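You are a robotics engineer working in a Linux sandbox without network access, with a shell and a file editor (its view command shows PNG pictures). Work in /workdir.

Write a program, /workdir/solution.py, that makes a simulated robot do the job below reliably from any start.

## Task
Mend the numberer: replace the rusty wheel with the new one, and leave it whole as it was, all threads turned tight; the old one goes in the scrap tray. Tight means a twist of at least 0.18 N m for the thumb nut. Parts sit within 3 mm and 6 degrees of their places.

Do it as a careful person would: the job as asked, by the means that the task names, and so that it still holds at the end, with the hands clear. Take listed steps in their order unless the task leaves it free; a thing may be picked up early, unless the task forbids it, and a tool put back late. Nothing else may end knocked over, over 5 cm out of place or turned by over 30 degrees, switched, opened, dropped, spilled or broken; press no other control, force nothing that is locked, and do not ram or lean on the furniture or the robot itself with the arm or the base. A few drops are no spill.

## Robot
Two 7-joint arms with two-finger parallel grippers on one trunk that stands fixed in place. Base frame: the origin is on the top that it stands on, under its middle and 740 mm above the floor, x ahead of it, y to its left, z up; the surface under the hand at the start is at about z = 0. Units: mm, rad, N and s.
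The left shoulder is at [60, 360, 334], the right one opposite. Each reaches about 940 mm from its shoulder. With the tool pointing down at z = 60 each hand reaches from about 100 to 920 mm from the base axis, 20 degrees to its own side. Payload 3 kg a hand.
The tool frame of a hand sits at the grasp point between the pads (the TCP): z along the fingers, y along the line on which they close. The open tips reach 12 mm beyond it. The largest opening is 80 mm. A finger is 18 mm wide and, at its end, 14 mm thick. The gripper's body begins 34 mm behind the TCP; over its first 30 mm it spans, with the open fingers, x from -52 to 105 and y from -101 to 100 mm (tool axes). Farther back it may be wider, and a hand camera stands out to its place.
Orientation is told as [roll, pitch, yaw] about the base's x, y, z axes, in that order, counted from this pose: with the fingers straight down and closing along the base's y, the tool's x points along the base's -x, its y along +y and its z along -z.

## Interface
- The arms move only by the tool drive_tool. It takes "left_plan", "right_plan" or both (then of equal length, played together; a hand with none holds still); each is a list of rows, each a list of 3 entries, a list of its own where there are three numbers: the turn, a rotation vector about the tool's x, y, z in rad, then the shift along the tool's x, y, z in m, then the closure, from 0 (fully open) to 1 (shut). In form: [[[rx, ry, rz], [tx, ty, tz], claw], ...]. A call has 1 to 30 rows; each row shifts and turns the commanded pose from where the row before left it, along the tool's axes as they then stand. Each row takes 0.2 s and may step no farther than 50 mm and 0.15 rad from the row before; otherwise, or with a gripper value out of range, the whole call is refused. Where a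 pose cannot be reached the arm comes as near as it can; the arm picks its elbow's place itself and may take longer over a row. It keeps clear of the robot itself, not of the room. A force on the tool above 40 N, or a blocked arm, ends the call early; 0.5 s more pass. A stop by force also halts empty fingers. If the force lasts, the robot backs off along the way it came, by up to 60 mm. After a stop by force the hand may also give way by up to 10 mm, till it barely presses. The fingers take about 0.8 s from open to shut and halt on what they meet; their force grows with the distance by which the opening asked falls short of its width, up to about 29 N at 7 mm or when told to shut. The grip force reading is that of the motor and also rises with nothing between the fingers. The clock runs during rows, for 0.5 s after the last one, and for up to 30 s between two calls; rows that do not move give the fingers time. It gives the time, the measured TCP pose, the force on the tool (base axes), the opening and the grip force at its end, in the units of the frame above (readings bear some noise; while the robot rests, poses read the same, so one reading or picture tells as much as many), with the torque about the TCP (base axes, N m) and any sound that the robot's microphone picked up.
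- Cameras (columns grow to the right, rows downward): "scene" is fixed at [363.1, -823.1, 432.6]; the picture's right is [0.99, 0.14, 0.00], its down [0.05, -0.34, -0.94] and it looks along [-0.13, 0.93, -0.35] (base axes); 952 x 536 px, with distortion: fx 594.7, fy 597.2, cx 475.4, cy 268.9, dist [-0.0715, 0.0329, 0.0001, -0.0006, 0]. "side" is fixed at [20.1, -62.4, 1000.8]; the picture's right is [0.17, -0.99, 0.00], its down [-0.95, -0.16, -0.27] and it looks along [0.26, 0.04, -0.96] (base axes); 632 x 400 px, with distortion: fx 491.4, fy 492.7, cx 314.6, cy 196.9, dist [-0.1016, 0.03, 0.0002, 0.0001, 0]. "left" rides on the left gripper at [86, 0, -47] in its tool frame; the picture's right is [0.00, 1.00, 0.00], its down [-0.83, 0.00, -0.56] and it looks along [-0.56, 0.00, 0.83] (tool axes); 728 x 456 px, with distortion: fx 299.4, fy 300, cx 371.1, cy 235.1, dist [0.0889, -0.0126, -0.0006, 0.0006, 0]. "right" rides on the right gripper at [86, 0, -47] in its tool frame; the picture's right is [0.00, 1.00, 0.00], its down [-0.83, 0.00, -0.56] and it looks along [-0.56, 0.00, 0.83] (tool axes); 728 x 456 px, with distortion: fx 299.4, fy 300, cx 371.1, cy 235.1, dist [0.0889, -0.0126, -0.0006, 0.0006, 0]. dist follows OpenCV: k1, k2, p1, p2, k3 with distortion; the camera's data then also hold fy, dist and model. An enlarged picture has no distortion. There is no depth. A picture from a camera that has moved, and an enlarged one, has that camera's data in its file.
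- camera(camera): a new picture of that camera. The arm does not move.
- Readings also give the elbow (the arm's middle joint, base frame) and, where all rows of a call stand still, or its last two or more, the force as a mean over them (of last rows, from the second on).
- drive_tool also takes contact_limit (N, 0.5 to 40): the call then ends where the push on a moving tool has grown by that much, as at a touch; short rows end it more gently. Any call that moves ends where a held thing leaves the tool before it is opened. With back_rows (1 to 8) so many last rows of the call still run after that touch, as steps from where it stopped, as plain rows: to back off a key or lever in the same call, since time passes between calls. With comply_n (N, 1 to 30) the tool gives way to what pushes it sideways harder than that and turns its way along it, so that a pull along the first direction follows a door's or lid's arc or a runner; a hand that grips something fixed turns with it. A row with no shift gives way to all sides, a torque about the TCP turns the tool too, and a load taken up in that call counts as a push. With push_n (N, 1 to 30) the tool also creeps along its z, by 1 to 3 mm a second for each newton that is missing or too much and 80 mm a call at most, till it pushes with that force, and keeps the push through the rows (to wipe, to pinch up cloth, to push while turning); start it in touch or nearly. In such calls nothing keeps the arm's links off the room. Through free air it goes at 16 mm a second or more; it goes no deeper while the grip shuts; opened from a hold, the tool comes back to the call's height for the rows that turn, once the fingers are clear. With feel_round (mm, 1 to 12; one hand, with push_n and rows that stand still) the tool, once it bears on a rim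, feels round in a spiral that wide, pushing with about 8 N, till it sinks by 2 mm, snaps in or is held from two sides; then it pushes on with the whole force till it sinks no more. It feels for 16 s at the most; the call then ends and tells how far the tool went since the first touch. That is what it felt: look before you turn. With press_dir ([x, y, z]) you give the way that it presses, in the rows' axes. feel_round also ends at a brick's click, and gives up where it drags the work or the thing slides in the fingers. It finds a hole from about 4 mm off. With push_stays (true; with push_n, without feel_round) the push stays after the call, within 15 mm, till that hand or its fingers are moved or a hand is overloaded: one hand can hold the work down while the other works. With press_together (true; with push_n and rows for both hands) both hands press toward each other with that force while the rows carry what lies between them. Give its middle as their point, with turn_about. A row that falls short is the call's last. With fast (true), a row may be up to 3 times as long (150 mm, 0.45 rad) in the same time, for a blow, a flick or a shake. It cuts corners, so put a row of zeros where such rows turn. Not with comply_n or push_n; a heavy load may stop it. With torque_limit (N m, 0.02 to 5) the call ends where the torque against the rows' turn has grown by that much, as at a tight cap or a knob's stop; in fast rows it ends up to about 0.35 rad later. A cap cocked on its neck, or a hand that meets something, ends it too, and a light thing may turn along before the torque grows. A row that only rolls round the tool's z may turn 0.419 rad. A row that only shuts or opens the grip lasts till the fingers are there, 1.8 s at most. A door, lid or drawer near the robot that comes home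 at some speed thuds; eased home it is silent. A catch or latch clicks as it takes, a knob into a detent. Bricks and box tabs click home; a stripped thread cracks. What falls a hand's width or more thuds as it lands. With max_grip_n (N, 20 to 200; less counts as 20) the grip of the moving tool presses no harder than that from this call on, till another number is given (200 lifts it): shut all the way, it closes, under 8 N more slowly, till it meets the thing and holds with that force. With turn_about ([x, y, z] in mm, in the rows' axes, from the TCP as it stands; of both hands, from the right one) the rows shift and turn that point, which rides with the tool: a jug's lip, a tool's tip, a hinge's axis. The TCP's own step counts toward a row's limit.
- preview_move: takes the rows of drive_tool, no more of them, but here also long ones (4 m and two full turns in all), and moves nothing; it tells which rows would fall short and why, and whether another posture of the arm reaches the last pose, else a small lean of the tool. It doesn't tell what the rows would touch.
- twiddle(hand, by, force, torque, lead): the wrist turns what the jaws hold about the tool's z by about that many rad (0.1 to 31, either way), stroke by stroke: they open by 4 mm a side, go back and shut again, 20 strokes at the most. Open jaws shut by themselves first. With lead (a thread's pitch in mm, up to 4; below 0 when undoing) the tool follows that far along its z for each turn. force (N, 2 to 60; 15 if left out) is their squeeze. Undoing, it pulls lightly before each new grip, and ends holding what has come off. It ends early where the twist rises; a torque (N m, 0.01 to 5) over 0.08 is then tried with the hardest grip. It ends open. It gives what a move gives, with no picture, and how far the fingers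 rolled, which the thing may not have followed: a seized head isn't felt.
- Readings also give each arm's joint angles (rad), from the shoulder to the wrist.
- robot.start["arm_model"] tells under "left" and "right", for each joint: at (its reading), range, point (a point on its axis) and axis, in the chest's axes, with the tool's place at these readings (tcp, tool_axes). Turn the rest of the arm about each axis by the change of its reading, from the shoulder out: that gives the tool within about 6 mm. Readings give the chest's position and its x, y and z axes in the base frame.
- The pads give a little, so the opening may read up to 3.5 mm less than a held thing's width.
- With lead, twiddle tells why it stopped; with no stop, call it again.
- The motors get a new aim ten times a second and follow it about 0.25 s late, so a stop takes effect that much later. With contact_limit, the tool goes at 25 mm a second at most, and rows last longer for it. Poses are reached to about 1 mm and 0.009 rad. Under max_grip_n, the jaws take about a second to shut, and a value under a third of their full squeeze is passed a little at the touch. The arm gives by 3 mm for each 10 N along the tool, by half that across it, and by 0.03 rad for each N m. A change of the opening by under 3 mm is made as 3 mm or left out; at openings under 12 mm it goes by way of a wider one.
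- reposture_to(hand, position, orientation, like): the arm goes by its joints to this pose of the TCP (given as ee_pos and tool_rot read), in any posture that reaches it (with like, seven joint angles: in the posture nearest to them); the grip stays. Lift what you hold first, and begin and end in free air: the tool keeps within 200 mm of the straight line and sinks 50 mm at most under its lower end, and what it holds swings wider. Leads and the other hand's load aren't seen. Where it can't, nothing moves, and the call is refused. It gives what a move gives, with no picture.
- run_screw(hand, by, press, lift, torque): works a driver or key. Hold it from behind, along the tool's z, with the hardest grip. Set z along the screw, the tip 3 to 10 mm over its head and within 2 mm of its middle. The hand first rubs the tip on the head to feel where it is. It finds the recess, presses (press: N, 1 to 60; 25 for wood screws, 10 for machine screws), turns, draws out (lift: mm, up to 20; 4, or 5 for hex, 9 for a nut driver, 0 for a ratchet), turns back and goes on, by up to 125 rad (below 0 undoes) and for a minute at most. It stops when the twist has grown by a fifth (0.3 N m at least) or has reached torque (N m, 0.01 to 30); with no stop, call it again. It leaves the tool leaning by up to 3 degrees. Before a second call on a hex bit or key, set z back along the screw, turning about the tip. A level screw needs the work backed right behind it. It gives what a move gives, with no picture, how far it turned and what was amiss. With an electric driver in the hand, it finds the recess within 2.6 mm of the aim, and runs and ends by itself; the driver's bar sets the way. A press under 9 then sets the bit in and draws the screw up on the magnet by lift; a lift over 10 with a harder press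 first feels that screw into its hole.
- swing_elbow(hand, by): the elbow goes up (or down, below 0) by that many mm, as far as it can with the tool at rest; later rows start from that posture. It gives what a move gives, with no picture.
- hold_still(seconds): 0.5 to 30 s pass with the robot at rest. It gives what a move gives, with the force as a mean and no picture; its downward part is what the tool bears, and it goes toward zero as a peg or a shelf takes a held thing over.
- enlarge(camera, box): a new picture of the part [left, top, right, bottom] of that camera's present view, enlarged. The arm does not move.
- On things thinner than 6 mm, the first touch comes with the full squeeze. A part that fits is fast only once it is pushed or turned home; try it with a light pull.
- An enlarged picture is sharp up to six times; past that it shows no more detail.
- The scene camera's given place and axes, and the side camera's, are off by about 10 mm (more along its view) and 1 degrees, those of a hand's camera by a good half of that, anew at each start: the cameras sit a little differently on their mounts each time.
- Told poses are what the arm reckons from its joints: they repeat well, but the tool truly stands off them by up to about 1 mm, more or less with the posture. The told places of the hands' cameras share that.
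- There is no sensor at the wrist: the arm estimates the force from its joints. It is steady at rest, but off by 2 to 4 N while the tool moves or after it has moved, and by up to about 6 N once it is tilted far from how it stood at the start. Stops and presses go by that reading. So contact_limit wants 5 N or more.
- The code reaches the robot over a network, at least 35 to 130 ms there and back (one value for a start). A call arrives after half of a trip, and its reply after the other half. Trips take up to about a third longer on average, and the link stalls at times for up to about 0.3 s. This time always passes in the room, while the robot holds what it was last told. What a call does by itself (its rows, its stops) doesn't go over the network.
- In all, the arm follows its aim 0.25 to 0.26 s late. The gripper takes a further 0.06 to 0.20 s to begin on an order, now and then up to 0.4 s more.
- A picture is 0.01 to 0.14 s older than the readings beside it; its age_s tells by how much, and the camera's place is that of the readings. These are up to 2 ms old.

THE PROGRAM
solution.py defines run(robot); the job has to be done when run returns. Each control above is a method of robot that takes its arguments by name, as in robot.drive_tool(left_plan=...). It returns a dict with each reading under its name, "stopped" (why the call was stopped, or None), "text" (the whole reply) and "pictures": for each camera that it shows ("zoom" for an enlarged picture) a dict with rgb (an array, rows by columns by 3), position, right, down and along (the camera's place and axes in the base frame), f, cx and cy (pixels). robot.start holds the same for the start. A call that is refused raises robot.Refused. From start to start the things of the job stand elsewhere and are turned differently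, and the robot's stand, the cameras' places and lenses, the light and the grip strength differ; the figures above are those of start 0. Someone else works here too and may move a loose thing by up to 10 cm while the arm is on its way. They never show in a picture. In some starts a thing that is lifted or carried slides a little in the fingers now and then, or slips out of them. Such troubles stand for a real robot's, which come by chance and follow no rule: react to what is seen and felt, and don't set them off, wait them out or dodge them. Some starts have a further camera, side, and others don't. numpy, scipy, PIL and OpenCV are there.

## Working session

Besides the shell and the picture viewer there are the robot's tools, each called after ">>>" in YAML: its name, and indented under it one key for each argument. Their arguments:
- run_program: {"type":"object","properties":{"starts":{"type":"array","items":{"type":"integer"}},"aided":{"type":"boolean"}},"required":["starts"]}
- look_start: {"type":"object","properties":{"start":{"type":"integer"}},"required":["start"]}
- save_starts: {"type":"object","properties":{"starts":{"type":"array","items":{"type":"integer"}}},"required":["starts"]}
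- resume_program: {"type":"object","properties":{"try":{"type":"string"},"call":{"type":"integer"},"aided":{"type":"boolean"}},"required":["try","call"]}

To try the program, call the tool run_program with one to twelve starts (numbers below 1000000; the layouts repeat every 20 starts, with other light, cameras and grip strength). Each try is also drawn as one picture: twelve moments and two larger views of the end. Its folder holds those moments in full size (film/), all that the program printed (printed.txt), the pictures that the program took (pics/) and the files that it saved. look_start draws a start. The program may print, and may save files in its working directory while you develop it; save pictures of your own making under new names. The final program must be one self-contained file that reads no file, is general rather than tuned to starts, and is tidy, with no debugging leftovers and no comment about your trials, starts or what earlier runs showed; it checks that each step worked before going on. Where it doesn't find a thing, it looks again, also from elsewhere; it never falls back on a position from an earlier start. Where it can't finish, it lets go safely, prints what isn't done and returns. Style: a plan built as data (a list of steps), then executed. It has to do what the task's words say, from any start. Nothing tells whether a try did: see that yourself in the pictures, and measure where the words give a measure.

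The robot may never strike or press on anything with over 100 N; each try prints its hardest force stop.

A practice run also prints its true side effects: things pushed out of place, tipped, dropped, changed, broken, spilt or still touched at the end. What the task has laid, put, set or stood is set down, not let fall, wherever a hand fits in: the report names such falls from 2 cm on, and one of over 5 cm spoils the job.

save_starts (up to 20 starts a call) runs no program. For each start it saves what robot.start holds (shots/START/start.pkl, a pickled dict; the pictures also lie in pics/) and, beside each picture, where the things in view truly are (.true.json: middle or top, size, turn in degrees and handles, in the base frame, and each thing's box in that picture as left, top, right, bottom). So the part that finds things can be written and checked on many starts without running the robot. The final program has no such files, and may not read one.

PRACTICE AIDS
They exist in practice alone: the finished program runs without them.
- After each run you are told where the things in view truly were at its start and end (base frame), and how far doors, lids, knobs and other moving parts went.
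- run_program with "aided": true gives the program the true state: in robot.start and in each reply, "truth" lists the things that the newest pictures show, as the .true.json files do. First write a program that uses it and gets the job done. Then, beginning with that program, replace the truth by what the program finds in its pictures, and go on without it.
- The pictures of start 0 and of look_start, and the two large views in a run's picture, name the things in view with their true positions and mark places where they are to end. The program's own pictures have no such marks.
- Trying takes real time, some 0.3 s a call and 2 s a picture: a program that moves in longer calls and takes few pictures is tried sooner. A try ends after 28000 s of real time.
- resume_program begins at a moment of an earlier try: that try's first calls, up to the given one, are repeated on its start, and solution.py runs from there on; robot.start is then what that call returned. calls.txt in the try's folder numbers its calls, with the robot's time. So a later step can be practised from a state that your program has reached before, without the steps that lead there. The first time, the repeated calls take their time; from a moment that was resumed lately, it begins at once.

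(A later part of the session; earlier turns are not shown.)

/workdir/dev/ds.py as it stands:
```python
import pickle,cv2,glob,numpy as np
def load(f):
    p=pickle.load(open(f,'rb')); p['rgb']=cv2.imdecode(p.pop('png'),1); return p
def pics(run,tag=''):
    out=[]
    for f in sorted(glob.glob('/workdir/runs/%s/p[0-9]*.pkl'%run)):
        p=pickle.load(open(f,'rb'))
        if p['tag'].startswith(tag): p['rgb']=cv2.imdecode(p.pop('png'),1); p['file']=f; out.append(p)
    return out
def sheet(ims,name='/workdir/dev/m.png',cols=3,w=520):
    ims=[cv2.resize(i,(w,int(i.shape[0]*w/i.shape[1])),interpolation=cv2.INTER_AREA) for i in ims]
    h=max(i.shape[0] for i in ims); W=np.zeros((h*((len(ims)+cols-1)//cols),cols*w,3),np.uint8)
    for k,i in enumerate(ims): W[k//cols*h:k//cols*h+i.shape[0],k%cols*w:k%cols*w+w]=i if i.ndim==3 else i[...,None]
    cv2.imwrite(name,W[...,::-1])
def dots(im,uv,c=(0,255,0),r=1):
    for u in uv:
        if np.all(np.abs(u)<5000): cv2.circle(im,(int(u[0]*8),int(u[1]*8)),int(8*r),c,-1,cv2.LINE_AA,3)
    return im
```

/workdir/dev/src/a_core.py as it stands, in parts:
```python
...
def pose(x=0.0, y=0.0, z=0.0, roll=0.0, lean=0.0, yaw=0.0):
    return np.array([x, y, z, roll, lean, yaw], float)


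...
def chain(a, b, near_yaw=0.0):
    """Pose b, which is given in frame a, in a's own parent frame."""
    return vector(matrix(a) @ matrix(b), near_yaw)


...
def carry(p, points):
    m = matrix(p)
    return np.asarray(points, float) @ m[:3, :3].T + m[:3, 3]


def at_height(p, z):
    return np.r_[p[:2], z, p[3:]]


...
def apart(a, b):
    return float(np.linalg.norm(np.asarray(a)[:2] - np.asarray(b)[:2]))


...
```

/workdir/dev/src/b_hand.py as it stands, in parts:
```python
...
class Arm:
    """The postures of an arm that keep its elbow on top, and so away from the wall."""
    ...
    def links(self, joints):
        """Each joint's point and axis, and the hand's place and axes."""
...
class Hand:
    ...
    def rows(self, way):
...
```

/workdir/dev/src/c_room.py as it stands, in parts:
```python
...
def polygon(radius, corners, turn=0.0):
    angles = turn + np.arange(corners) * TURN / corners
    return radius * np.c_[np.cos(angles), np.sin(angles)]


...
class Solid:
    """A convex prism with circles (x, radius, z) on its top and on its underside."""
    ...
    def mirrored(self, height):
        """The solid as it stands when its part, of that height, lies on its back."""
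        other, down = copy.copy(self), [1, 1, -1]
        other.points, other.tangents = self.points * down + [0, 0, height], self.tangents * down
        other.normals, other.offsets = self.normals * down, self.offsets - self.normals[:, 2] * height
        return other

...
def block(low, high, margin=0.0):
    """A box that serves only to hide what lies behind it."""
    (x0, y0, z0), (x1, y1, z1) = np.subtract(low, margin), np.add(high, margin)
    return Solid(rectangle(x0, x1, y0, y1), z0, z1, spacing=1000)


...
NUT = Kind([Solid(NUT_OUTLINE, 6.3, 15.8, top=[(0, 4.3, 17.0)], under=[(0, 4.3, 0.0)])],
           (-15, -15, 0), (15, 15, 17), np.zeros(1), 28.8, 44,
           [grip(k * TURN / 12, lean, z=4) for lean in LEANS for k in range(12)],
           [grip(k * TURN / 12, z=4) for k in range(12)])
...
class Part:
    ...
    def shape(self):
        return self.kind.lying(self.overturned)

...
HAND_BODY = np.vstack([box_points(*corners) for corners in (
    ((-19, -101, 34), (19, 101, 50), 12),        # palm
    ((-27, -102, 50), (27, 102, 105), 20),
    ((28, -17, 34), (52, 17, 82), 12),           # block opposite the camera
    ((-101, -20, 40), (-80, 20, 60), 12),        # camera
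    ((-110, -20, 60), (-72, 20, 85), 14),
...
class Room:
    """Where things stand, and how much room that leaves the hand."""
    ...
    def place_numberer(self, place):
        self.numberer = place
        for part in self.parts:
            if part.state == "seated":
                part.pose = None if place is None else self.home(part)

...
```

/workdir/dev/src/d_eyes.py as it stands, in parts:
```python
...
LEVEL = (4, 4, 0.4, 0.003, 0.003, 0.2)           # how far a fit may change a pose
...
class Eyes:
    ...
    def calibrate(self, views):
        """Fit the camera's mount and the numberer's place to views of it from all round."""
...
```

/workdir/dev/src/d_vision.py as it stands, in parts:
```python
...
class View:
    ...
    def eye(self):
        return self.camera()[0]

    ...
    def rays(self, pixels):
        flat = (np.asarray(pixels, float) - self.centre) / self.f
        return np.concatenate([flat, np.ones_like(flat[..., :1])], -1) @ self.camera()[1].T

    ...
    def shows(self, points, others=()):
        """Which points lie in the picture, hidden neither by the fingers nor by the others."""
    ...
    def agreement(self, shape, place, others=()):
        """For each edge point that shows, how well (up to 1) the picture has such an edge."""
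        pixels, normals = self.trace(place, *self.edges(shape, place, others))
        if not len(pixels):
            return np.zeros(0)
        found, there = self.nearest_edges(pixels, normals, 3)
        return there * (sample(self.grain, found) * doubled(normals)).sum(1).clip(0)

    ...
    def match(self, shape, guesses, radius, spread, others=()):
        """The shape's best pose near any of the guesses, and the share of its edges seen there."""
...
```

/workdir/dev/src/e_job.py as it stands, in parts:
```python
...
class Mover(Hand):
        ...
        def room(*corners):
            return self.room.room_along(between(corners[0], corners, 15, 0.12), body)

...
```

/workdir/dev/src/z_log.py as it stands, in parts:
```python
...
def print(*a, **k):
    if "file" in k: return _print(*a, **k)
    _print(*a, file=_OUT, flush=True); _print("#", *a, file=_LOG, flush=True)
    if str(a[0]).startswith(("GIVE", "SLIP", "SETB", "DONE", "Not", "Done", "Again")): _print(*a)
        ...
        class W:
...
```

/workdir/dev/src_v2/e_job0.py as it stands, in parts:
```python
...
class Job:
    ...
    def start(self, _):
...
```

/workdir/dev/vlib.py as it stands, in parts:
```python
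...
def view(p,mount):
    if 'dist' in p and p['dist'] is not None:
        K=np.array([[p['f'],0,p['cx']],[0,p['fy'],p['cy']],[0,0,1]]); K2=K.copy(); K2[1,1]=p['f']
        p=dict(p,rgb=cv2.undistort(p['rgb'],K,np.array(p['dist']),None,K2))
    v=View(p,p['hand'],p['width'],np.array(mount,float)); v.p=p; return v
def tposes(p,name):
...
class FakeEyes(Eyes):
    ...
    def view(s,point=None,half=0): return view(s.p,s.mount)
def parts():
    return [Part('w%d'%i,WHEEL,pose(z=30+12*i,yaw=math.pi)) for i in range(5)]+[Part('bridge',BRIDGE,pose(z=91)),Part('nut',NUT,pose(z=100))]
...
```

```bash
cd /workdir/runs; for d in 026* 028* 029* 030*; do echo -n "$d "; grep -E "^[0-9.]+ drive" $d/moves.txt | head -1 | sed -E 's/ +/ /g; s/F \[[^]]*\]//; s/err.*E \[/E [/' | cut -c1-200; done; grep -E "^[0-9.]+ (drive|reposture)R" 030_start12/moves.txt | tail -2 | sed -E 's/ +/ /g; s/F \[[^]]*\]//; s/err.*E \[/E [/' | cut -c1-200
cd /workdir; python - <<'E'
import pickle,glob
for f in sorted(glob.glob('shots/*/start.pkl'))[:40]:
    s=pickle.load(open(f,'rb')); print(f, s['right_joint angles'][:3], s['left_joint angles'][:3])
E
```

```text
026_start0 3.8 drive [] [ 360. -450. 550. 0. 0. 0.] E [ -59. -556. 566.] Q [ 0.83 -0.99 -0.56 2.12 -0.48 1.89 0.34] 
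026_start1 3.9 drive [] [ 360. -450. 550. 0. 0. 0.] E [ -90. -364. 624.] Q [-0.05 -0.73 -0.14 2.16 -0.1 1.7 -0.17] 
026_start12 3.6 drive [] [ 360. -450. 550. 0. 0. 0.] E [ -94. -388. 621.] Q [ 0.07 -0.74 -0.21 2.16 -0.14 1.71 -0.11] 
026_start13 3.4 drive [] [ 360. -450. 550. 0. 0. 0.] E [ -91. -372. 623.] Q [-0.01 -0.73 -0.17 2.16 -0.11 1.71 -0.15] 
026_start19 4.4 drive [] [ 360. -450. 550. 0. 0. 0.] E [ -94. -409. 618.] Q [ 0.17 -0.76 -0.27 2.15 -0.18 1.72 -0.06] 
026_start3 4.0 drive [] [ 360. -450. 550. 0. 0. 0.] E [ -92. -378. 622.] Q [ 0.02 -0.74 -0.18 2.16 -0.12 1.71 -0.14] 
026_start7 3.5 drive [] [ 360. -450. 550. 0. 0. 0.] E [ -90. -362. 624.] Q [-0.07 -0.73 -0.14 2.16 -0.09 1.7 -0.18] 
026_start8 3.4 drive [] [ 360. -450. 550. 0. 0. 0.] E [ -92. -374. 623.] Q [-0. -0.73 -0.17 2.16 -0.12 1.71 -0.15] 
028_start10 3.9 drive [] [ 360. -450. 550. 0. 0. 0.] E [ -91. -372. 623.] Q [-0.01 -0.73 -0.17 2.16 -0.11 1.71 -0.15] 
028_start14 3.4 drive [] [ 360. -450. 550. 0. 0. 0.] E [ -90. -363. 624.] Q [-0.06 -0.73 -0.14 2.16 -0.09 1.7 -0.18] [('head pan, tilt', [-0.068, 1.098])] 
028_start15 3.2 drive [] [ 360. -450. 550. 0. 0. 0.] E [ -90. -364. 624.] Q [-0.05 -0.73 -0.14 2.16 -0.1 1.7 -0.17] 
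028_start16 3.2 drive [] [ 360. -450. 550. 0. 0. 0.] E [ -89. -358. 625.] Q [-0.08 -0.73 -0.13 2.16 -0.08 1.7 -0.18] 
028_start17 4.1 drive [] [ 360. -450. 550. 0. 0. 0.] E [ -93. -387. 621.] Q [ 0.06 -0.74 -0.21 2.16 -0.14 1.71 -0.12] 
028_start18 4.8 drive [] [ 360. -450. 550. 0. 0. 0.] E [ -90. -365. 624.] Q [-0.05 -0.73 -0.14 2.16 -0.1 1.71 -0.17] 
028_start4 4.0 drive [] [ 360. -450. 550. 0. 0. 0.] E [ -89. -366. 625.] Q [-0.04 -0.73 -0.15 2.16 -0.1 1.71 -0.17] 
028_start5 4.4 drive [] [ 360. -450. 550. 0. 0. 0.] E [ -91. -376. 623.] Q [ 0.01 -0.73 -0.18 2.16 -0.12 1.71 -0.14] 
028_start6 2.9 drive [] [ 360. -450. 550. 0. 0. 0.] E [ -89. -360. 624.] Q [-0.07 -0.73 -0.13 2.16 -0.09 1.7 -0.18] 
028_start7 3.5 drive [] [ 360. -450. 550. 0. 0. 0.] E [ -90. -362. 624.] Q [-0.07 -0.73 -0.14 2.16 -0.09 1.7 -0.18] 
028_start9 3.0 drive [] [ 360. -450. 550. 0. 0. 0.] E [ -90. -360. 624.] Q [-0.07 -0.73 -0.13 2.16 -0.09 1.7 -0.18] 
029_start12 3.6 driveR [] [ 360. -450. 550. 0. 0. 0.] E [ -93. -388. 621.] Q [ 0.07 -0.74 -0.21 2.16 -0.14 1.71 -0.11] 
029_start9 3.0 driveR [] [ 360. -450. 550. 0. 0. 0.] E [ -90. -360. 624.] Q [-0.07 -0.73 -0.13 2.16 -0.09 1.7 -0.18] 
030_start12 3.6 driveR [] [ 360. -450. 550. 0. 0. 0.] E [ -94. -388. 621.] Q [ 0.07 -0.75 -0.21 2.16 -0.14 1.71 -0.11] 
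030_start9 3.0 driveR [] [ 360. -450. 550. 0. 0. 0.] E [ -89. -360. 625.] Q [-0.07 -0.73 -0.13 2.16 -0.09 1.7 -0.18] 
561.0 repostureR [] [ 351.62 -386.13 550. 0. 0. 0.38] E [-102. -348. 618.] Q [-0.08 -0.78 -0.01 2.2 -0.01 1.72 -0.47] 
562.1 repostureR [] [ 360. -450. 550. 0. 0. 0.] E [ -79. -316. 626.] Q [-0.3 -0.72 0.01 2.16 0.01 1.7 -0.29] 
shots/0/start.pkl [1.107, -0.349, -0.703] [0.124, -0.257, 0.115]
shots/1/start.pkl [0.065, -0.054, 0.049] [0.134, -0.244, 0.127]
shots/10/start.pkl [0.129, -0.105, 0.099] [0.204, -0.026, 0.103]
shots/11/start.pkl [0.157, -0.332, 0.171] [0.134, 0.105, 0.08]
shots/12/start.pkl [0.243, -0.136, 0.084] [0.117, 0.103, 0.075]
shots/13/start.pkl [0.12, -0.204, 0.093] [0.239, -0.131, 0.091]
shots/14/start.pkl [0.045, -0.197, 0.072] [0.15, 0.126, 0.08]
shots/15/start.pkl [0.054, -0.264, 0.072] [0.22, 0.194, 0.068]
shots/16/start.pkl [0.012, -0.143, 0.037] [0.136, -0.333, 0.148]
shots/17/start.pkl [0.23, -0.136, 0.093] [0.099, -0.239, 0.127]
shots/18/start.pkl [0.079, 0.045, 0.045] [0.298, -0.138, 0.101]
shots/19/start.pkl [0.384, -0.005, 0.08] [0.044, -0.461, 0.031]
shots/2/start.pkl [0.087, -0.353, 0.058] [0.208, 0.019, 0.091]
shots/3/start.pkl [0.176, -0.052, 0.103] [0.335, -0.068, 0.079]
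shots/4/start.pkl [0.072, 0.016, 0.016] [0.119, 0.077, 0.07]
shots/5/start.pkl [0.161, -0.014, 0.079] [0.297, -0.037, 0.084]
shots/6/start.pkl [-0.009, -0.466, 0.012] [0.223, -0.007, 0.073]
shots/7/start.pkl [0.038, -0.073, 0.021] [0.396, -0.038, 0.133]
shots/8/start.pkl [0.117, -0.297, 0.079] [0.222, -0.049, 0.103]
shots/9/start.pkl [0.028, -0.23, 0.08] [0.356, -0.087, 0.103]
```

```bash
cd /workdir/dev; cat > t27.py <<'E'
from vlib import *
import re
S=pickle.load(open('/workdir/shots/0/start.pkl','rb')); A=Arm(S,'left')
print(A.points.round(), A.tcp)
def seg(p,a,b):
    t=np.clip((p-a)@(b-a)/((b-a)@(b-a)),0,1); return np.linalg.norm(p-a-t[...,None]*(b-a),axis=-1)
C=np.array([60,-360,334.])
for run in sorted(glob.glob('/workdir/runs/026*')+glob.glob('/workdir/runs/028*')+glob.glob('/workdir/runs/030*12')):
    q1=None; rows=[]; L=open(run+'/moves.txt').read().splitlines()
    for i,l in enumerate(L):
        m=re.match(r'([\d.]+) (\w+) \[(.*?)\] \[(.*?)\] err \[(.*?)\] \[(.*?)\] F \[(.*?)\] w (\S+) E \[(.*?)\] Q \[(.*?)\](.*)',l)
        if not m: continue
        Q=np.array(m[10].split(),float); aim=np.array(m[4].split(),float); aim[:3]+=np.array(m[5].split(),float)
        if q1 is None or m[2].endswith('R'): q1=Q[0]; continue
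        ax=np.array([-math.sin(q1),math.cos(q1),0]); P=A.links(Q)[0]
        def d(p): return min(seg(p,C-70*ax,C+70*ax).min(),seg(p,C,C-[0,0,334]).min())
        body=carry(aim,HAND_BODY)
        rows.append((d(P[4:5]),d(P[6:7]),d(body),float(m[1]),aim.round(2),L[i+1].startswith('# Again')))
    print(run[-11:],'q1',q1)
    for k in (0,2):
        r=min(rows,key=lambda r:r[k]); print('   min',k,np.round(r[:3]),r[3:])
    for r in rows:
        if r[5] and r[0]<330: print('   BAD  ',np.round(r[:3]),r[3:5])
E
python t27.py 2>&1 | cut -c1-170
```

```text
[[ 60. 360. 334.]
 [ 60. 360. 334.]
 [-20. 370. 640.]
 [ 58. 351. 660.]
 [433. 263. 584.]
 [433. 263. 584.]
 [519. 244. 478.]] [518.95 243.9  377.5 ]
/026_start0 q1 0.83
   min 0 [183. 224.  57.] (343.2, array([ 356.6 , -325.4 ,  151.5 ,   -0.  ,    0.63,   -2.83]), True)
   min 2 [183. 224.  57.] (343.2, array([ 356.6 , -325.4 ,  151.5 ,   -0.  ,    0.63,   -2.83]), True)
   BAD   [183. 224.  57.] (343.2, array([ 356.6 , -325.4 ,  151.5 ,   -0.  ,    0.63,   -2.83]))
/026_start1 q1 -0.05
   min 0 [213. 233. 141.] (462.1, array([205.2 , -97.1 , 151.3 ,   0.  ,   0.66,  -1.25]), False)
   min 2 [260. 207. 100.] (431.2, array([ 179.  , -102.1 ,  189.7 ,   -0.  ,    0.2 ,   -1.65]), False)
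   BAD   [237. 235. 134.] (292.4, array([ 234.7, -200.7,   53.2,    0. ,    0. ,    0. ]))
   BAD   [289. 332. 174.] (360.9, array([ 432.1 , -250.1 ,   55.7 ,   -0.  ,    0.63,   -2.82]))
   BAD   [290. 280. 158.] (1113.3, array([ 210.5, -124.1,   50.3,   -0. ,   -0. ,    0. ]))
026_start12 q1 0.07
   min 0 [201. 175.  82.] (405.8, array([ 149.9 , -208.7 ,   52.9 ,    0.  ,   -0.  ,   -2.26]), False)
   min 2 [232. 130.  63.] (397.4, array([ 151.1 , -209.  ,  260.  ,    0.  ,    0.  ,   -2.26]), False)
026_start13 q1 -0.01
   min 0 [232. 300. 165.] (446.1, array([ 383.9 , -225.6 ,  151.7 ,   -0.  ,    0.66,   -2.19]), False)
   min 2 [261. 246. 138.] (532.6, array([ 260. , -175.6,  149.8,    0. ,   -0. ,    0. ]), False)
026_start19 q1 0.17
   min 0 [213. 181.  70.] (310.9, array([ 185.1 , -199.1 ,  150.6 ,    0.  ,   -0.  ,   -1.88]), False)
   min 2 [213. 186.  70.] (523.3, array([ 185.2 , -199.5 ,  149.9 ,    0.  ,    0.  ,   -1.88]), False)
   BAD   [310. 310. 208.] (264.6, array([ 284.4, -150.3,   57.2,    0. ,    0. ,    0. ]))
/026_start3 q1 0.02
   min 0 [197. 231. 134.] (477.1, array([ 260.1 , -178.  ,  150.9 ,   -0.  ,    0.66,   -1.56]), False)
   min 2 [278. 219. 116.] (466.6, array([ 260.4 , -178.9 ,  329.7 ,   -0.  ,    0.66,   -1.56]), False)
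   BAD   [238. 287. 157.] (331.2, array([ 321.8 , -127.2 ,  153.  ,   -0.  ,    0.65,   -1.88]))
   BAD   [238. 275. 163.] (332.4, array([ 321.9 , -127.  ,  179.9 ,   -0.  ,    0.65,   -1.88]))
   BAD   [220. 268. 157.] (451.8, array([ 301.7 , -145.3 ,  150.  ,   -0.  ,    0.66,   -1.77]))
   BAD   [221. 255. 158.] (455.3, array([ 301.6 , -145.  ,  180.  ,   -0.  ,    0.66,   -1.77]))
   BAD   [299. 327. 154.] (505.1, array([311.8 , -21.5 , 152.1 ,  -0.01,   0.66,  -2.2 ]))
   BAD   [264. 274. 160.] (553.7, array([ 237.  , -199.2 ,   52.7 ,    0.  ,    0.39,    0.31]))
   BAD   [216. 252. 125.] (617.9, array([ 282.  , -133.1 ,  149.5 ,   -0.  ,    0.57,   -1.89]))
/026_start7 q1 -0.07
   min 0 [193. 210. 109.] (691.7, array([ 260.5 , -227.6 ,  152.1 ,   -0.  ,    0.66,   -1.57]), False)
   min 2 [199. 249.  94.] (608.9, array([ 297.7 , -167.  ,   50.6 ,   -0.  ,    0.66,   -2.13]), False)
   BAD   [265. 313. 126.] (343.6, array([333.6 , -77.  , 126.5 ,   0.  ,   0.66,  -2.2 ]))
   BAD   [199. 240. 135.] (471.5, array([ 282.3 , -171.2 ,  149.4 ,   -0.  ,    0.57,   -1.8 ]))
   BAD   [202. 226. 128.] (475.4, array([ 282.9 , -171.  ,  179.7 ,   -0.  ,    0.57,   -1.8 ]))
   BAD   [199. 216. 109.] (500.4, array([ 260.3 , -227.3 ,  151.2 ,   -0.  ,    0.66,   -1.57]))
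   BAD   [205. 261. 114.] (517.5, array([ 308.8 , -128.3 ,  151.6 ,   -0.  ,    0.71,   -1.99]))
   BAD   [264. 219. 134.] (531.5, array([ 300. , -159.7,  330.7,    0. ,    0.7,   -2.7]))
   BAD   [206. 226. 112.] (661.9, array([ 260.2 , -225.8 ,  110.2 ,   -0.  ,    0.17,   -2.51]))
   BAD   [193. 210. 109.] (691.7, array([ 260.5 , -227.6 ,  152.1 ,   -0.  ,    0.66,   -1.57]))
/026_start8 q1 -0.0
   min 0 [187. 206. 107.] (426.0, array([ 258.9 , -227.9 ,   51.2 ,   -0.  ,    0.66,   -1.57]), False)
   min 2 [234. 275.  89.] (480.9, array([282.2 , -78.8 , 131.  ,   0.  ,   0.66,  -2.2 ]), False)
   BAD   [198. 212. 108.] (434.8, array([ 259.1 , -227.5 ,  150.8 ,   -0.  ,    0.66,   -1.57]))
   BAD   [198. 208. 107.] (436.0, array([ 258.6 , -227.5 ,  179.3 ,   -0.  ,    0.66,   -1.57]))
028_start10 q1 -0.01
   min 0 [216. 239. 144.] (598.5, array([ 242.2 , -151.7 ,  150.9 ,    0.  ,    0.66,   -1.26]), False)
   min 2 [250. 204.  96.] (479.2, array([ 185.3 , -149.5 ,  150.1 ,    0.  ,    0.01,   -2.83]), False)
   BAD   [274. 306. 194.] (310.8, array([ 359.4 , -296.8 ,  150.9 ,    0.01,   -0.  ,    0.01]))
   BAD   [267. 312. 129.] (343.6, array([333.2 , -77.6 , 131.  ,   0.  ,   0.66,  -2.2 ]))
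028_start14 q1 -0.06
   min 0 [220. 291. 166.] (430.7, array([ 383.5 , -276.2 ,  150.6 ,   -0.  ,    0.66,   -2.2 ]), False)
   min 2 [270. 243. 136.] (389.4, array([ 271.4 , -181.4 ,  190.1 ,   -0.  ,   -0.  ,   -1.48]), False)
028_start15 q1 -0.05
   min 0 [218. 287. 166.] (499.5, array([ 384.  , -276.3 ,  151.1 ,    0.  ,    0.66,   -2.2 ]), False)
   min 2 [283. 261. 154.] (403.3, array([ 287.9 , -172.2 ,  189.6 ,   -0.  ,   -0.  ,   -1.46]), False)
   BAD   [306. 336. 237.] (416.0, array([ 384.9 , -274.7 ,   53.2 ,    0.  ,    0.01,   -0.31]))
   BAD   [312. 326. 157.] (560.7, array([257.7 ,  23.6 , 150.3 ,   0.  ,   0.66,  -2.2 ]))
   BAD   [307. 334. 238.] (655.3, array([ 385.8 , -274.4 ,   53.4 ,    0.  ,    0.  ,   -1.86]))
028_start16 q1 -0.08
   min 0 [203. 261. 112.] (413.5, array([ 333.7 , -176.8 ,  152.3 ,    0.  ,    0.66,   -2.19]), False)
   min 2 [203. 266. 112.] (508.8, array([ 334.  , -176.8 ,  150.4 ,    0.  ,    0.66,   -2.19]), False)
   BAD   [248. 297. 130.] (414.8, array([ 354.3 , -121.  ,  151.4 ,    0.01,    0.66,   -2.19]))
028_start17 q1 0.06
   min 0 [222. 277. 111.] (428.9, array([ 382.5 , -275.2 ,  151.  ,   -0.  ,    0.66,   -2.82]), False)
   min 2 [222. 277. 111.] (428.9, array([ 382.5 , -275.2 ,  151.  ,   -0.  ,    0.66,   -2.82]), False)
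028_start18 q1 -0.05
   min 0 [211. 280. 139.] (414.2, array([ 359.1 , -226.9 ,  151.5 ,   -0.  ,    0.66,   -2.2 ]), False)
   min 2 [240. 277. 135.] (405.4, array([ 359.6 , -227.4 ,   50.6 ,   -0.  ,    0.5 ,   -2.51]), False)
   BAD   [266. 314. 159.] (442.3, array([ 431.8 , -301.7 ,   56.5 ,    0.01,    0.66,   -2.82]))
   BAD   [319. 349. 243.] (640.2, array([ 384.4, -225.2,   53.1,    0. ,    0. ,    0. ]))
/028_start4 q1 -0.04
   min 0 [242. 251. 140.] (461.4, array([ 185.8 , -150.9 ,   69.6 ,    0.  ,    0.21,   -0.31]), False)
   min 2 [273. 213. 107.] (447.8, array([160.6 , -87.8 , 189.7 ,   0.  ,   0.2 ,  -1.21]), False)
   BAD   [268. 306. 130.] (369.2, array([333.6 , -77.1 , 153.5 ,   0.  ,   0.66,  -2.2 ]))
   BAD   [271. 329. 133.] (391.4, array([334.  , -76.7 ,  97.8 ,   0.  ,   0.66,  -2.2 ]))
/028_start5 q1 0.01
   min 0 [243. 271. 167.] (427.4, array([ 237.3 , -126.7 ,   50.7 ,   -0.  ,    0.5 ,   -1.25]), False)
   min 2 [287. 236. 136.] (402.8, array([ 229.3 , -128.8 ,  189.9 ,   -0.  ,   -0.  ,   -1.61]), False)
/028_start6 q1 -0.07
   min 0 [193. 260. 107.] (530.4, array([ 382.8 , -325.  ,  150.6 ,   -0.  ,    0.66,   -2.82]), False)
   min 2 [213. 274.  96.] (517.6, array([ 357.8 , -201.2 ,  149.4 ,   -0.  ,    0.66,   -2.51]), False)
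/028_start7 q1 -0.07
   min 0 [197. 234. 132.] (441.0, array([ 285.6 , -227.9 ,  150.6 ,   -0.  ,    0.66,   -1.57]), False)
   min 2 [249. 299. 110.] (468.6, array([332.1 , -78.3 , 150.8 ,  -0.  ,   0.74,  -2.2 ]), False)
/028_start9 q1 -0.07
   min 0 [256. 266. 174.] (512.4, array([ 310.2, -225. ,  149.8,    0. ,   -0. ,   -0. ]), False)
   min 2 [299. 324. 153.] (491.7, array([300.4 , -11.  , 151.4 ,   0.  ,   0.66,  -2.19]), False)
030_start12 q1 -0.3
   min 0 [192. 250.  99.] (599.6, array([ 333.3 , -177.4 ,  149.8 ,    0.  ,    0.64,   -2.2 ]), False)
   min 2 [281. 175.  75.] (665.1, array([ 153.9 , -207.8 ,  292.2 ,   -0.  ,    0.66,    0.46]), True)
   BAD   [315. 230. 137.] (648.0, array([ 195.1 , -145.3 ,  259.9 ,   -0.  ,    0.65,    0.04]))
   BAD   [315. 230. 137.] (651.4, array([ 195.  , -145.2 ,  259.7 ,   -0.  ,    0.65,    0.04]))
   BAD   [281. 175.  75.] (665.1, array([ 153.9 , -207.8 ,  292.2 ,   -0.  ,    0.66,    0.46]))
```

```bash
cd /workdir/dev; cat t25.py; cat > t28.py <<'E'
from vlib import *
ims=[]
for run in ['028_start5','028_start10','028_start16','028_start9','030_start12','030_start9']:
    n=0
    L=open('/workdir/runs/%s/out.txt'%run).read().splitlines(); step=''
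    for i,l in enumerate(L):
        if l.startswith('STEP') and '(' in l: step=l
        if l.startswith('   pic') and 'nut' in step and l.split()[2] in ('sight','in_hand','search'):
            nxt=L[i+1]
            if l.split()[2]=='search' and 'OVER' not in nxt: continue
            if run.startswith('030') and 'OVER' not in nxt: continue
            p=load('/workdir/runs/%s/p%03d.pkl'%(run,int(l.split()[1]))); n+=1
            if n>3: continue
            im=p['rgb']; h,w=im.shape[:2]; im=(255*(im/255.)**.6).astype(np.uint8)[:,w//2-h//2:w//2+h//2].copy()
            cv2.putText(im,run[4:]+' '+' '.join(nxt.split(']')[1].split()[:2]),(5,25),0,.8,(255,255,0),2); ims.append(im); print(run,l,nxt[:90])
sheet(ims[:15],cols=5,w=330)
E
python t28.py
```

```text
from vlib import *
ims=[]
def ov(v,shape,place):
    pts,tan=v.edges(shape,place); ag=v.agreement(shape,place); im=(np.sqrt(v.rgb/255.)*255).astype(np.uint8); uv=v.project(carry(place,pts))
    dots(im,uv[ag>.5],(0,255,0)); dots(im,uv[ag<=.5],(255,0,0)); c=uv.mean(0).astype(int); r=int(np.ptp(uv,axis=0).max()*.75); print(ag.mean().round(2),len(ag),v.scale(place[:3]).round(1))
    return np.pad(im,((300,300),(300,300),(0,0)))[c[1]-r+300:c[1]+r+300,c[0]-r+300:c[0]+r+300]
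P=pics('028_start5')
for p in P:
    if p['clock']>550 and p['tag'] in('sight','in_hand','search') and len(ims)<8:
        T=tposes(p,'thumb nut'); v=view(p,p['mount'])
        if not T or not v.shows(carry(T[0],[(0,0,15)]))[0]: continue
        q,s=v.match(NUT.shape,[T[0]],3,LEVEL); print(p['file'][-8:],p['tag'],round(s,2),end=' '); ims.append(ov(v,NUT.shape,q))
sheet(ims,cols=4,w=350)
028_start5    pic 13 in_hand    in_hand True [ 0.09  0.21  0.14  0.   -0.03  0.  ] 
028_start5    pic 14 sight    fit [ 385.42 -224.91    0.22    0.     -0.      0.  ] 0.7 from [ 385. -225.    0.    0.
028_start5    pic 40 sight    fit [ 396.82 -239.99    0.      0.     -0.      0.  ] 0.0 from [ 385.42 -224.91    0.  
028_start10    pic 13 in_hand    in_hand True [ 0.38  0.21  0.65  0.   -0.01  0.  ] 
028_start10    pic 14 sight    fit [ 358.57 -224.93    0.14    0.     -0.      0.08] 0.7 from [ 360. -225.    0.    0.
028_start16    pic 13 in_hand    in_hand False [0. 0. 0. 0. 0. 0.] 
028_start16    pic 14 sight    fit [286.18 -74.68   0.17   0.    -0.     0.08] 0.73 from [285. -75.   0.   0.]
028_start16    pic 50 sight    fit [286.47 -74.75  -0.02  -0.    -0.    -0.01] 0.72 from [286.18 -74.68   0.     0.08]
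028_start9    pic 13 in_hand    in_hand True [-0.19 -0.27 -0.28  0.   -0.11  0.  ] 
028_start9    pic 14 sight    fit [285.71 -74.72   0.22  -0.     0.    -0.05] 0.63 from [285. -75.   0.   0.]
028_start9    pic 40 sight    fit [285.78 -74.62  -0.04  -0.     0.    -0.06] 0.63 from [285.71 -74.72   0.    -0.05]
030_start12    pic 23 search    fit [160.41 149.85   0.     0.    -0.    -0.  ] 0.74 OVER from [162. 150.   0.   0.]
030_start9    pic 22 search    fit [461.91  51.1    0.02  -0.    -0.    -0.01] 0.66 OVER from [465.  51.   0.   0.]
```

View /workdir/dev/m.png

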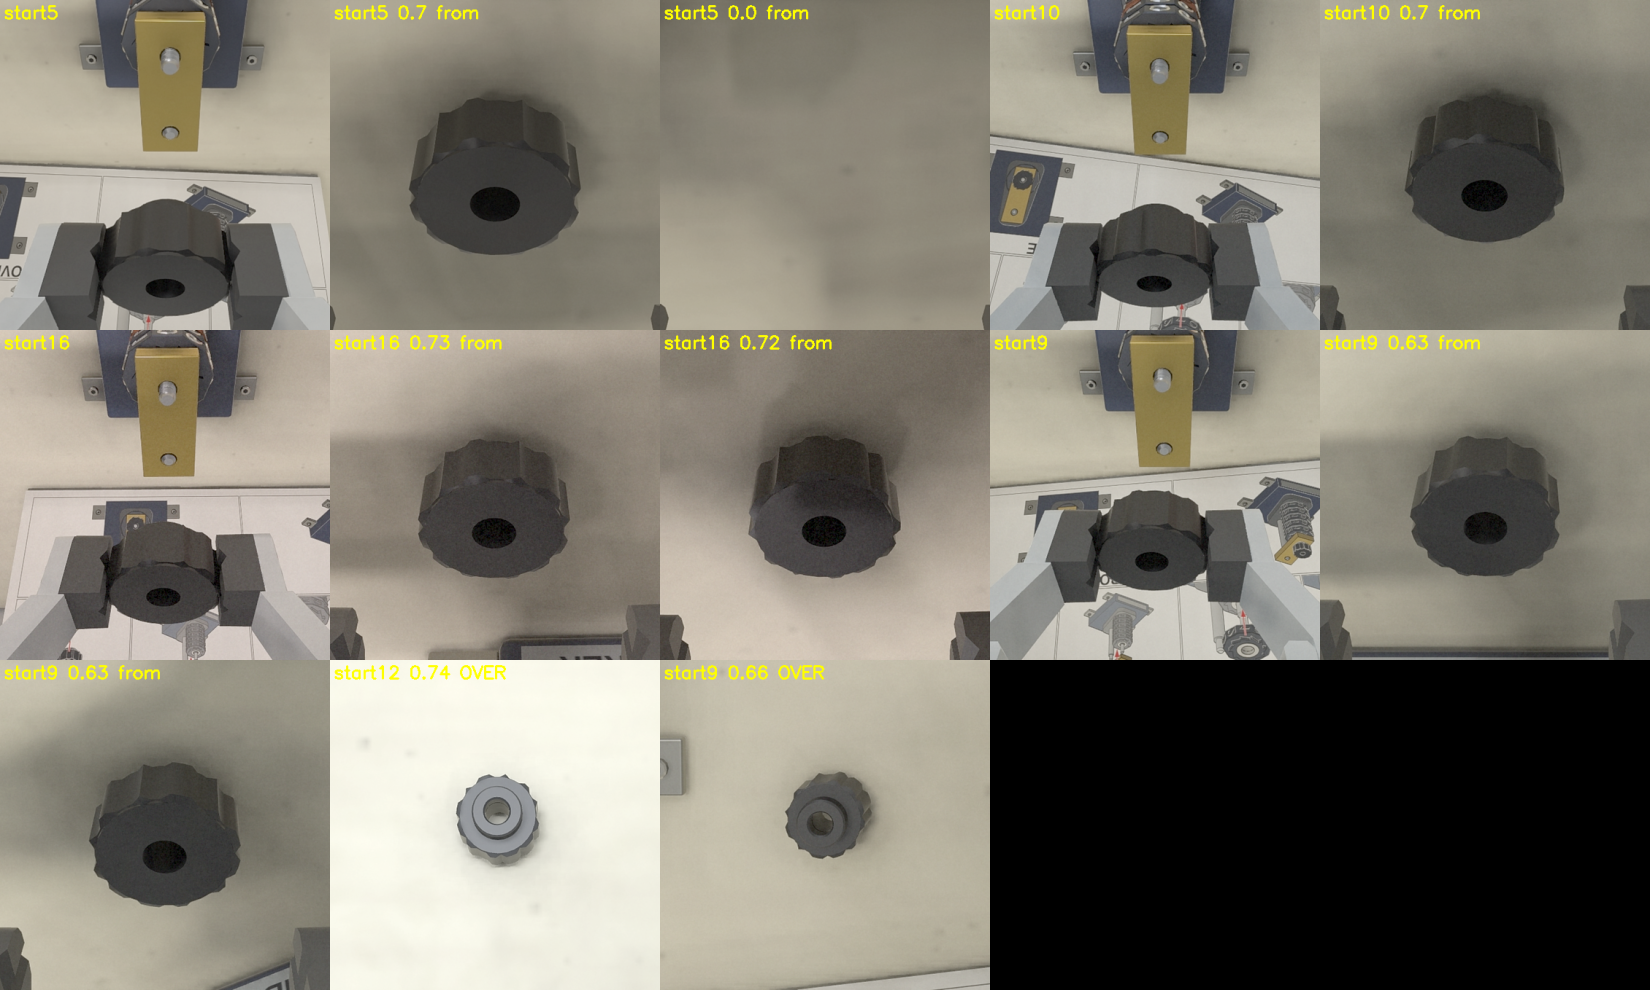

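```bash
cd /workdir/dev; cat > t29.py <<'E'
from vlib import *
D=[]
for r in sorted(glob.glob('/workdir/runs/02[5-9]*')+glob.glob('/workdir/runs/030*')):
    if not os.path.exists(r+'/out.txt'): continue
    L=open(r+'/out.txt').read().splitlines(); step=''
    for i,l in enumerate(L):
        if l.startswith('STEP') and '(' in l: step=l
        if l.startswith('   pic') and 'nut' in step and l.split()[2] in ('sight','in_hand','search'):
            f=r+'/p%03d.pkl'%int(l.split()[1])
            if not os.path.exists(f): continue
            p=load(f); T=[t for t in p['truth'] if t['name']=='thumb nut' and 'centre' in t]
            if not T or 'mount' not in p: continue
            v=view(p,p['mount']); c=np.array(T[0]['centre'])
            if not v.shows(c[None]+[0,0,12])[0] and p['tag']!='in_hand': continue
            D.append(dict(f=f,tag=p['tag'],c=c,tilt=T[0]['tilt'],held=p['held'],over=T[0]['tilt']>150))
pickle.dump(D,open('nuts.pkl','wb')); import collections; print(collections.Counter((d['tag'],d['over'],d['c'][2]>50) for d in D))
E
python t29.py; cat > t30.py <<'E'
from vlib import *
D=pickle.load(open('nuts.pkl','rb'))
for d in D: p=load(d['f']); d['v']=view(p,p['mount'])
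def model(r=14.95,lo=6.3,hi=15.8,rc=9,top=None,n=24):
    s=[Solid(polygon(r,n),lo,hi,top=[(0,4.3,17.0)]+([(0,top,17.0)] if top else []),under=[] if rc else [(0,4.3,0)])]
    return s+([Solid(polygon(rc,20),0,lo,under=[(0,4.3,0.0)])] if rc else [])
def test(name,shape):
    out={}; W=[]
    for d in D:
        v=d['v']; sh=[s.mirrored(17) for s in shape]; a,b=(sh,shape) if d['over'] else (shape,sh)
        if d['tag']=='in_hand':
            q0=chain(v.hand_pose,d['held']); q,s=v.match(a,[q0],4,(1,1,1,.003,.003,.003)); key='hand'; s=v.agreement(a,q).mean()
        else:
            q0=pose(*d['c'][:2],0 if d['c'][2]<50 else 100); 
            if 12<d['c'][2]<100: continue
            o=[([block((-18,-15,91),(60,15,100),-.5)],at_height(q0,0))] if q0[2] else []
            q,s=v.match(a,[q0],6,LEVEL,o); key='seat' if q0[2] else 'over' if d['over'] else d['tag']
            if not q0[2]: W.append((s-v.match(b,[q0],6,LEVEL)[1],key))
        e=carry(pose(yaw=-v.hand_pose[5]),q[:3]-q0[:3]); out.setdefault(key,[]).append((s,*e))
    print(name)
    for k,r in out.items():
        r=np.array(r); w=np.array([x for x,kk in W if kk==k] or [0]); print('   %-7s n%3d share min %.2f p10 %.2f med %.2f  err'%(k,len(r),r[:,0].min(),np.percentile(r[:,0],10),np.median(r[:,0])),np.median(r[:,1:],0),r[:,1:].std(0),'margin min %.2f med %.2f'%(w.min(),np.median(w)))
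if __name__=='__main__':
    test('old',model(rc=0)); test('collar 9',model()); test('r14.5',model(r=14.5,hi=16.3)); test('r14.5 rc 8.5',model(r=14.5,hi=16.3,rc=8.5)); test('top',model(top=13.7))
E
time python t30.py
```

```text
Counter({('in_hand', False, np.True_): 70, ('sight', False, np.False_): 69, ('sight', False, np.True_): 20, ('search', False, np.False_): 8, ('search', True, np.False_): 1})
old
   hand    n 70 share min 0.32 p10 0.44 med 0.68  err [-0.23  0.11  0.16] [1.74 0.3  0.48] margin min 0.00 med 0.00
   sight   n 69 share min 0.48 p10 0.61 med 0.68  err [-0.41  0.16  0.1 ] [0.48 0.32 0.09] margin min 0.14 med 0.34
   seat    n 20 share min 0.60 p10 0.61 med 0.65  err [-0.19  0.19  0.07] [0.41 0.26 0.13] margin min 0.00 med 0.00
   search  n  8 share min 0.50 p10 0.51 med 0.56  err [0.81 0.28 0.01] [0.61 0.58 0.02] margin min -0.09 med -0.02
   over    n  1 share min 0.74 p10 0.74 med 0.74  err [ 1.41 -0.13  0.01] [0. 0. 0.] margin min 0.11 med 0.11
collar 9
   hand    n 70 share min 0.32 p10 0.48 med 0.69  err [0.07 0.12 0.06] [1.73 0.31 0.5 ] margin min 0.00 med 0.00
   sight   n 69 share min 0.48 p10 0.61 med 0.68  err [-0.41  0.16  0.1 ] [0.48 0.32 0.09] margin min 0.21 med 0.38
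   seat    n 20 share min 0.60 p10 0.61 med 0.65  err [-0.19  0.19  0.07] [0.41 0.26 0.13] margin min 0.00 med 0.00
   search  n  8 share min 0.50 p10 0.51 med 0.56  err [0.81 0.28 0.01] [0.61 0.58 0.02] margin min 0.05 med 0.12
   over    n  1 share min 0.78 p10 0.78 med 0.78  err [ 1.2  -0.12  0.05] [0. 0. 0.] margin min 0.15 med 0.15
r14.5
   hand    n 70 share min 0.31 p10 0.63 med 0.72  err [-0.06  0.1   0.17] [1.65 0.27 0.56] margin min 0.00 med 0.00
   sight   n 69 share min 0.31 p10 0.49 med 0.55  err [-0.39  0.17  0.01] [0.5  0.32 0.09] margin min 0.05 med 0.28
   seat    n 20 share min 0.50 p10 0.52 med 0.58  err [-0.18  0.21 -0.06] [0.43 0.27 0.13] margin min 0.00 med 0.00
   search  n  8 share min 0.60 p10 0.61 med 0.62  err [0.75 0.28 0.  ] [0.61 0.55 0.01] margin min 0.13 med 0.19
   over    n  1 share min 0.79 p10 0.79 med 0.79  err [ 1.84 -0.34  0.01] [0. 0. 0.] margin min 0.14 med 0.14
r14.5 rc 8.5
   hand    n 70 share min 0.31 p10 0.63 med 0.73  err [-0.31  0.11  0.31] [1.61 0.28 0.59] margin min 0.00 med 0.00
   sight   n 69 share min 0.31 p10 0.50 med 0.55  err [-0.39  0.17  0.01] [0.5  0.32 0.08] margin min 0.05 med 0.29
   seat    n 20 share min 0.50 p10 0.52 med 0.58  err [-0.16  0.2  -0.06] [0.44 0.27 0.12] margin min 0.00 med 0.00
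   search  n  8 share min 0.60 p10 0.61 med 0.62  err [0.75 0.28 0.  ] [0.61 0.55 0.01] margin min 0.13 med 0.20
   over    n  1 share min 0.84 p10 0.84 med 0.84  err [ 1.64 -0.38  0.02] [0. 0. 0.] margin min 0.19 med 0.19
top
   hand    n 70 share min 0.32 p10 0.63 med 0.68  err [ 0.53  0.1  -0.17] [1.58 0.33 0.5 ] margin min 0.00 med 0.00
   sight   n 69 share min 0.53 p10 0.57 med 0.63  err [-0.14  0.18 -0.16] [0.48 0.32 0.16] margin min 0.19 med 0.33
   seat    n 20 share min 0.60 p10 0.61 med 0.65  err [ 0.12  0.15 -0.31] [0.39 0.26 0.16] margin min 0.00 med 0.00
   search  n  8 share min 0.61 p10 0.63 med 0.69  err [ 0.75  0.17 -0.05] [0.67 0.61 0.02] margin min 0.15 med 0.24
   over    n  1 share min 0.78 p10 0.78 med 0.78  err [ 1.2  -0.12  0.05] [0. 0. 0.] margin min 0.07 med 0.07
real	0m23.093s
user	0m21.568s
sys	0m1.192s
```

```bash
cd /workdir/dev; cat > t31.py <<'E'
from t30 import *
old=model(rc=0); new=model(top=13.7)
R=[]
for r in sorted(glob.glob('/workdir/runs/028*')):
    P=pics(os.path.basename(r)); P=[p for p in P if p['clock']<60 and p['tag'] in('inspect','<listcomp>')]
    N=pose(*tposes(P[0],'thumb nut')[0][:2]); res=[]
    for sh in (old,new):
        NUT.shape=sh; room=Room(parts()); room.place_numberer(N+pose(2,-3)); E=FakeEyes(room); V=[view(p,np.zeros(6)) for p in P]
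        q=E.calibrate(V); res.append(np.r_[(q-N)[:2],E.mount])
    print(r[-8:],res[0],res[1]-res[0])
# false positives
NUT.shape=new; S=[]
for r in sorted(glob.glob('/workdir/runs/028*')):
    for p in pics(os.path.basename(r),'search')+pics(os.path.basename(r),'sight')[1::3]:
        v=view(p,p['mount']); ray=v.rays(v.size/2); c=v.eye+ray*(8-v.eye[2])/ray[2]; T=tposes(p,'thumb nut')
        if T and apart(T[0],c)<90: continue
        for sh in (new,[s.mirrored(17) for s in new]): S.append(v.match(sh,[pose(*c[:2])],25,LEVEL)[1])
print(len(S),np.sort(S)[::-1][:20])
E
time python t31.py
```

```text
_start10 [-0.3  -0.09  2.75 -4.7   1.18 -3.37  1.69  2.34] [ 0.    0.03  0.09 -0.21 -0.02 -0.69 -0.3   0.14]
_start14 [ 0.16  0.19  3.2  -3.7  -3.72  5.97  2.23 -5.63] [ 0.04  0.01  0.08 -0.11 -0.06 -0.55 -0.29  0.44]
_start15 [  0.99  -0.4    0.12   4.53 -19.35  -4.53   0.76  -0.05] [-0.    0.01  0.16 -0.11 -0.07 -0.46 -0.7   0.66]
_start16 [  0.64  -0.02   3.02  -1.98  -2.17 -10.41  11.21   7.28] [ 0.    0.02  0.09 -0.18 -0.02 -0.95 -0.36  0.6 ]
_start17 [ 0.11  0.38 -1.07  2.87  5.82  5.2   3.63 -2.86] [ 0.   -0.    0.06 -0.17 -0.   -0.65 -0.26  0.14]
_start18 [  0.22  -0.04   1.95  -0.52   7.27  -0.38  -0.55 -16.72] [ 0.    0.01  0.02 -0.13 -0.04 -0.62 -0.1   0.25]
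8_start4 [ 0.29  0.15 -3.05 -7.27  1.83 -8.32 10.14 12.47] [-0.    0.01  0.   -0.11 -0.01 -0.48 -0.01  0.08]
8_start5 [ 0.33  0.28  1.84 -0.55 11.07 -0.13  1.97 -2.76] [ 0.    0.    0.01 -0.11 -0.06 -0.53 -0.06 -0.05]
8_start6 [ 0.32 -0.    4.39 -4.46  0.45  2.05 -4.94 -6.17] [ 0.02  0.01  0.09 -0.11 -0.08 -0.46 -0.38  0.42]
8_start7 [ 0.48  0.05  2.52 -4.66 -1.34  1.29  3.24  5.27] [ 0.    0.02  0.04 -0.16 -0.03 -0.69 -0.18  0.09]
8_start9 [ 0.63  0.16  6.46  6.13 -3.6  11.18 -2.32  2.1 ] [-0.03  0.02  0.05 -0.33  0.07 -1.27 -0.23 -0.02]
236 [0.52 0.5  0.49 0.47 0.46 0.45 0.45 0.43 0.42 0.42 0.41 0.41 0.41 0.41 0.39 0.38 0.37 0.37 0.37 0.36]
real	1m1.636s
user	1m9.278s
sys	0m1.535s
```

```bash
cd /workdir/dev; cat > t32.py <<'E'
from t30 import *
for k in (1,.79,.65):
    for d in D:
        if d['tag']=='sight':
            p=load(d['f']); p['rgb']=cv2.resize(p['rgb'],None,fx=k,fy=k,interpolation=cv2.INTER_AREA); p['f']*=k; p['cx']=(p['cx']+.5)*k-.5; p['cy']=(p['cy']+.5)*k-.5; d['v']=view(p,p['mount'])
    test('top %s'%k,model(top=13.7))
for d in D:
    if d['tag']=='in_hand':
        v=d['v']; q0=chain(v.hand_pose,d['held']); sh=model(top=13.7); q,s=v.match(sh,[q0],4,(1,1,1,.003,.003,.003)); s=v.agreement(sh,q).mean()
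        if s<.58: print(d['f'][-22:],round(s,2),(carry(q0,(0,0,8.5))-d['c']).round(1),d['tilt'],v.width)
E
python t32.py
```

```text
top 1
   hand    n 70 share min 0.32 p10 0.63 med 0.68  err [ 0.53  0.1  -0.17] [1.58 0.33 0.5 ] margin min 0.00 med 0.00
   sight   n 69 share min 0.53 p10 0.57 med 0.63  err [-0.14  0.18 -0.16] [0.48 0.32 0.16] margin min 0.19 med 0.33
   seat    n 20 share min 0.60 p10 0.61 med 0.65  err [ 0.12  0.15 -0.31] [0.39 0.26 0.16] margin min 0.00 med 0.00
   search  n  8 share min 0.61 p10 0.63 med 0.69  err [ 0.75  0.17 -0.05] [0.67 0.61 0.02] margin min 0.15 med 0.24
   over    n  1 share min 0.78 p10 0.78 med 0.78  err [ 1.2  -0.12  0.05] [0. 0. 0.] margin min 0.07 med 0.07
top 0.79
   hand    n 70 share min 0.32 p10 0.63 med 0.68  err [ 0.53  0.1  -0.17] [1.58 0.33 0.5 ] margin min 0.00 med 0.00
   sight   n 69 share min 0.59 p10 0.62 med 0.66  err [-0.18  0.17 -0.08] [0.46 0.32 0.13] margin min 0.24 med 0.33
   seat    n 20 share min 0.60 p10 0.63 med 0.67  err [ 0.1   0.15 -0.18] [0.39 0.26 0.13] margin min 0.00 med 0.00
   search  n  8 share min 0.61 p10 0.63 med 0.69  err [ 0.75  0.17 -0.05] [0.67 0.61 0.02] margin min 0.15 med 0.24
   over    n  1 share min 0.78 p10 0.78 med 0.78  err [ 1.2  -0.12  0.05] [0. 0. 0.] margin min 0.07 med 0.07
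top 0.65
   hand    n 70 share min 0.32 p10 0.63 med 0.68  err [ 0.53  0.1  -0.17] [1.58 0.33 0.5 ] margin min 0.00 med 0.00
   sight   n 69 share min 0.60 p10 0.65 med 0.68  err [-0.19  0.16 -0.07] [0.46 0.32 0.11] margin min 0.25 med 0.33
   seat    n 20 share min 0.64 p10 0.65 med 0.68  err [ 0.02  0.16 -0.09] [0.39 0.26 0.12] margin min 0.00 med 0.00
   search  n  8 share min 0.61 p10 0.63 med 0.69  err [ 0.75  0.17 -0.05] [0.67 0.61 0.02] margin min 0.15 med 0.24
   over    n  1 share min 0.78 p10 0.78 med 0.78  err [ 1.2  -0.12  0.05] [0. 0. 0.] margin min 0.07 med 0.07
s/025_start11/p013.pkl 0.46 [0.4 0.1 5.1] 2 28.5
s/028_start16/p013.pkl 0.55 [-0.4 -0.1 -1.4] 2 28.8
s/029_start12/p025.pkl 0.32 [-0.7 -0.4 -0.8] 77 28.1
ns/029_start9/p024.pkl 0.43 [ 0.1 -0.1 -0.1] 90 28.1
```

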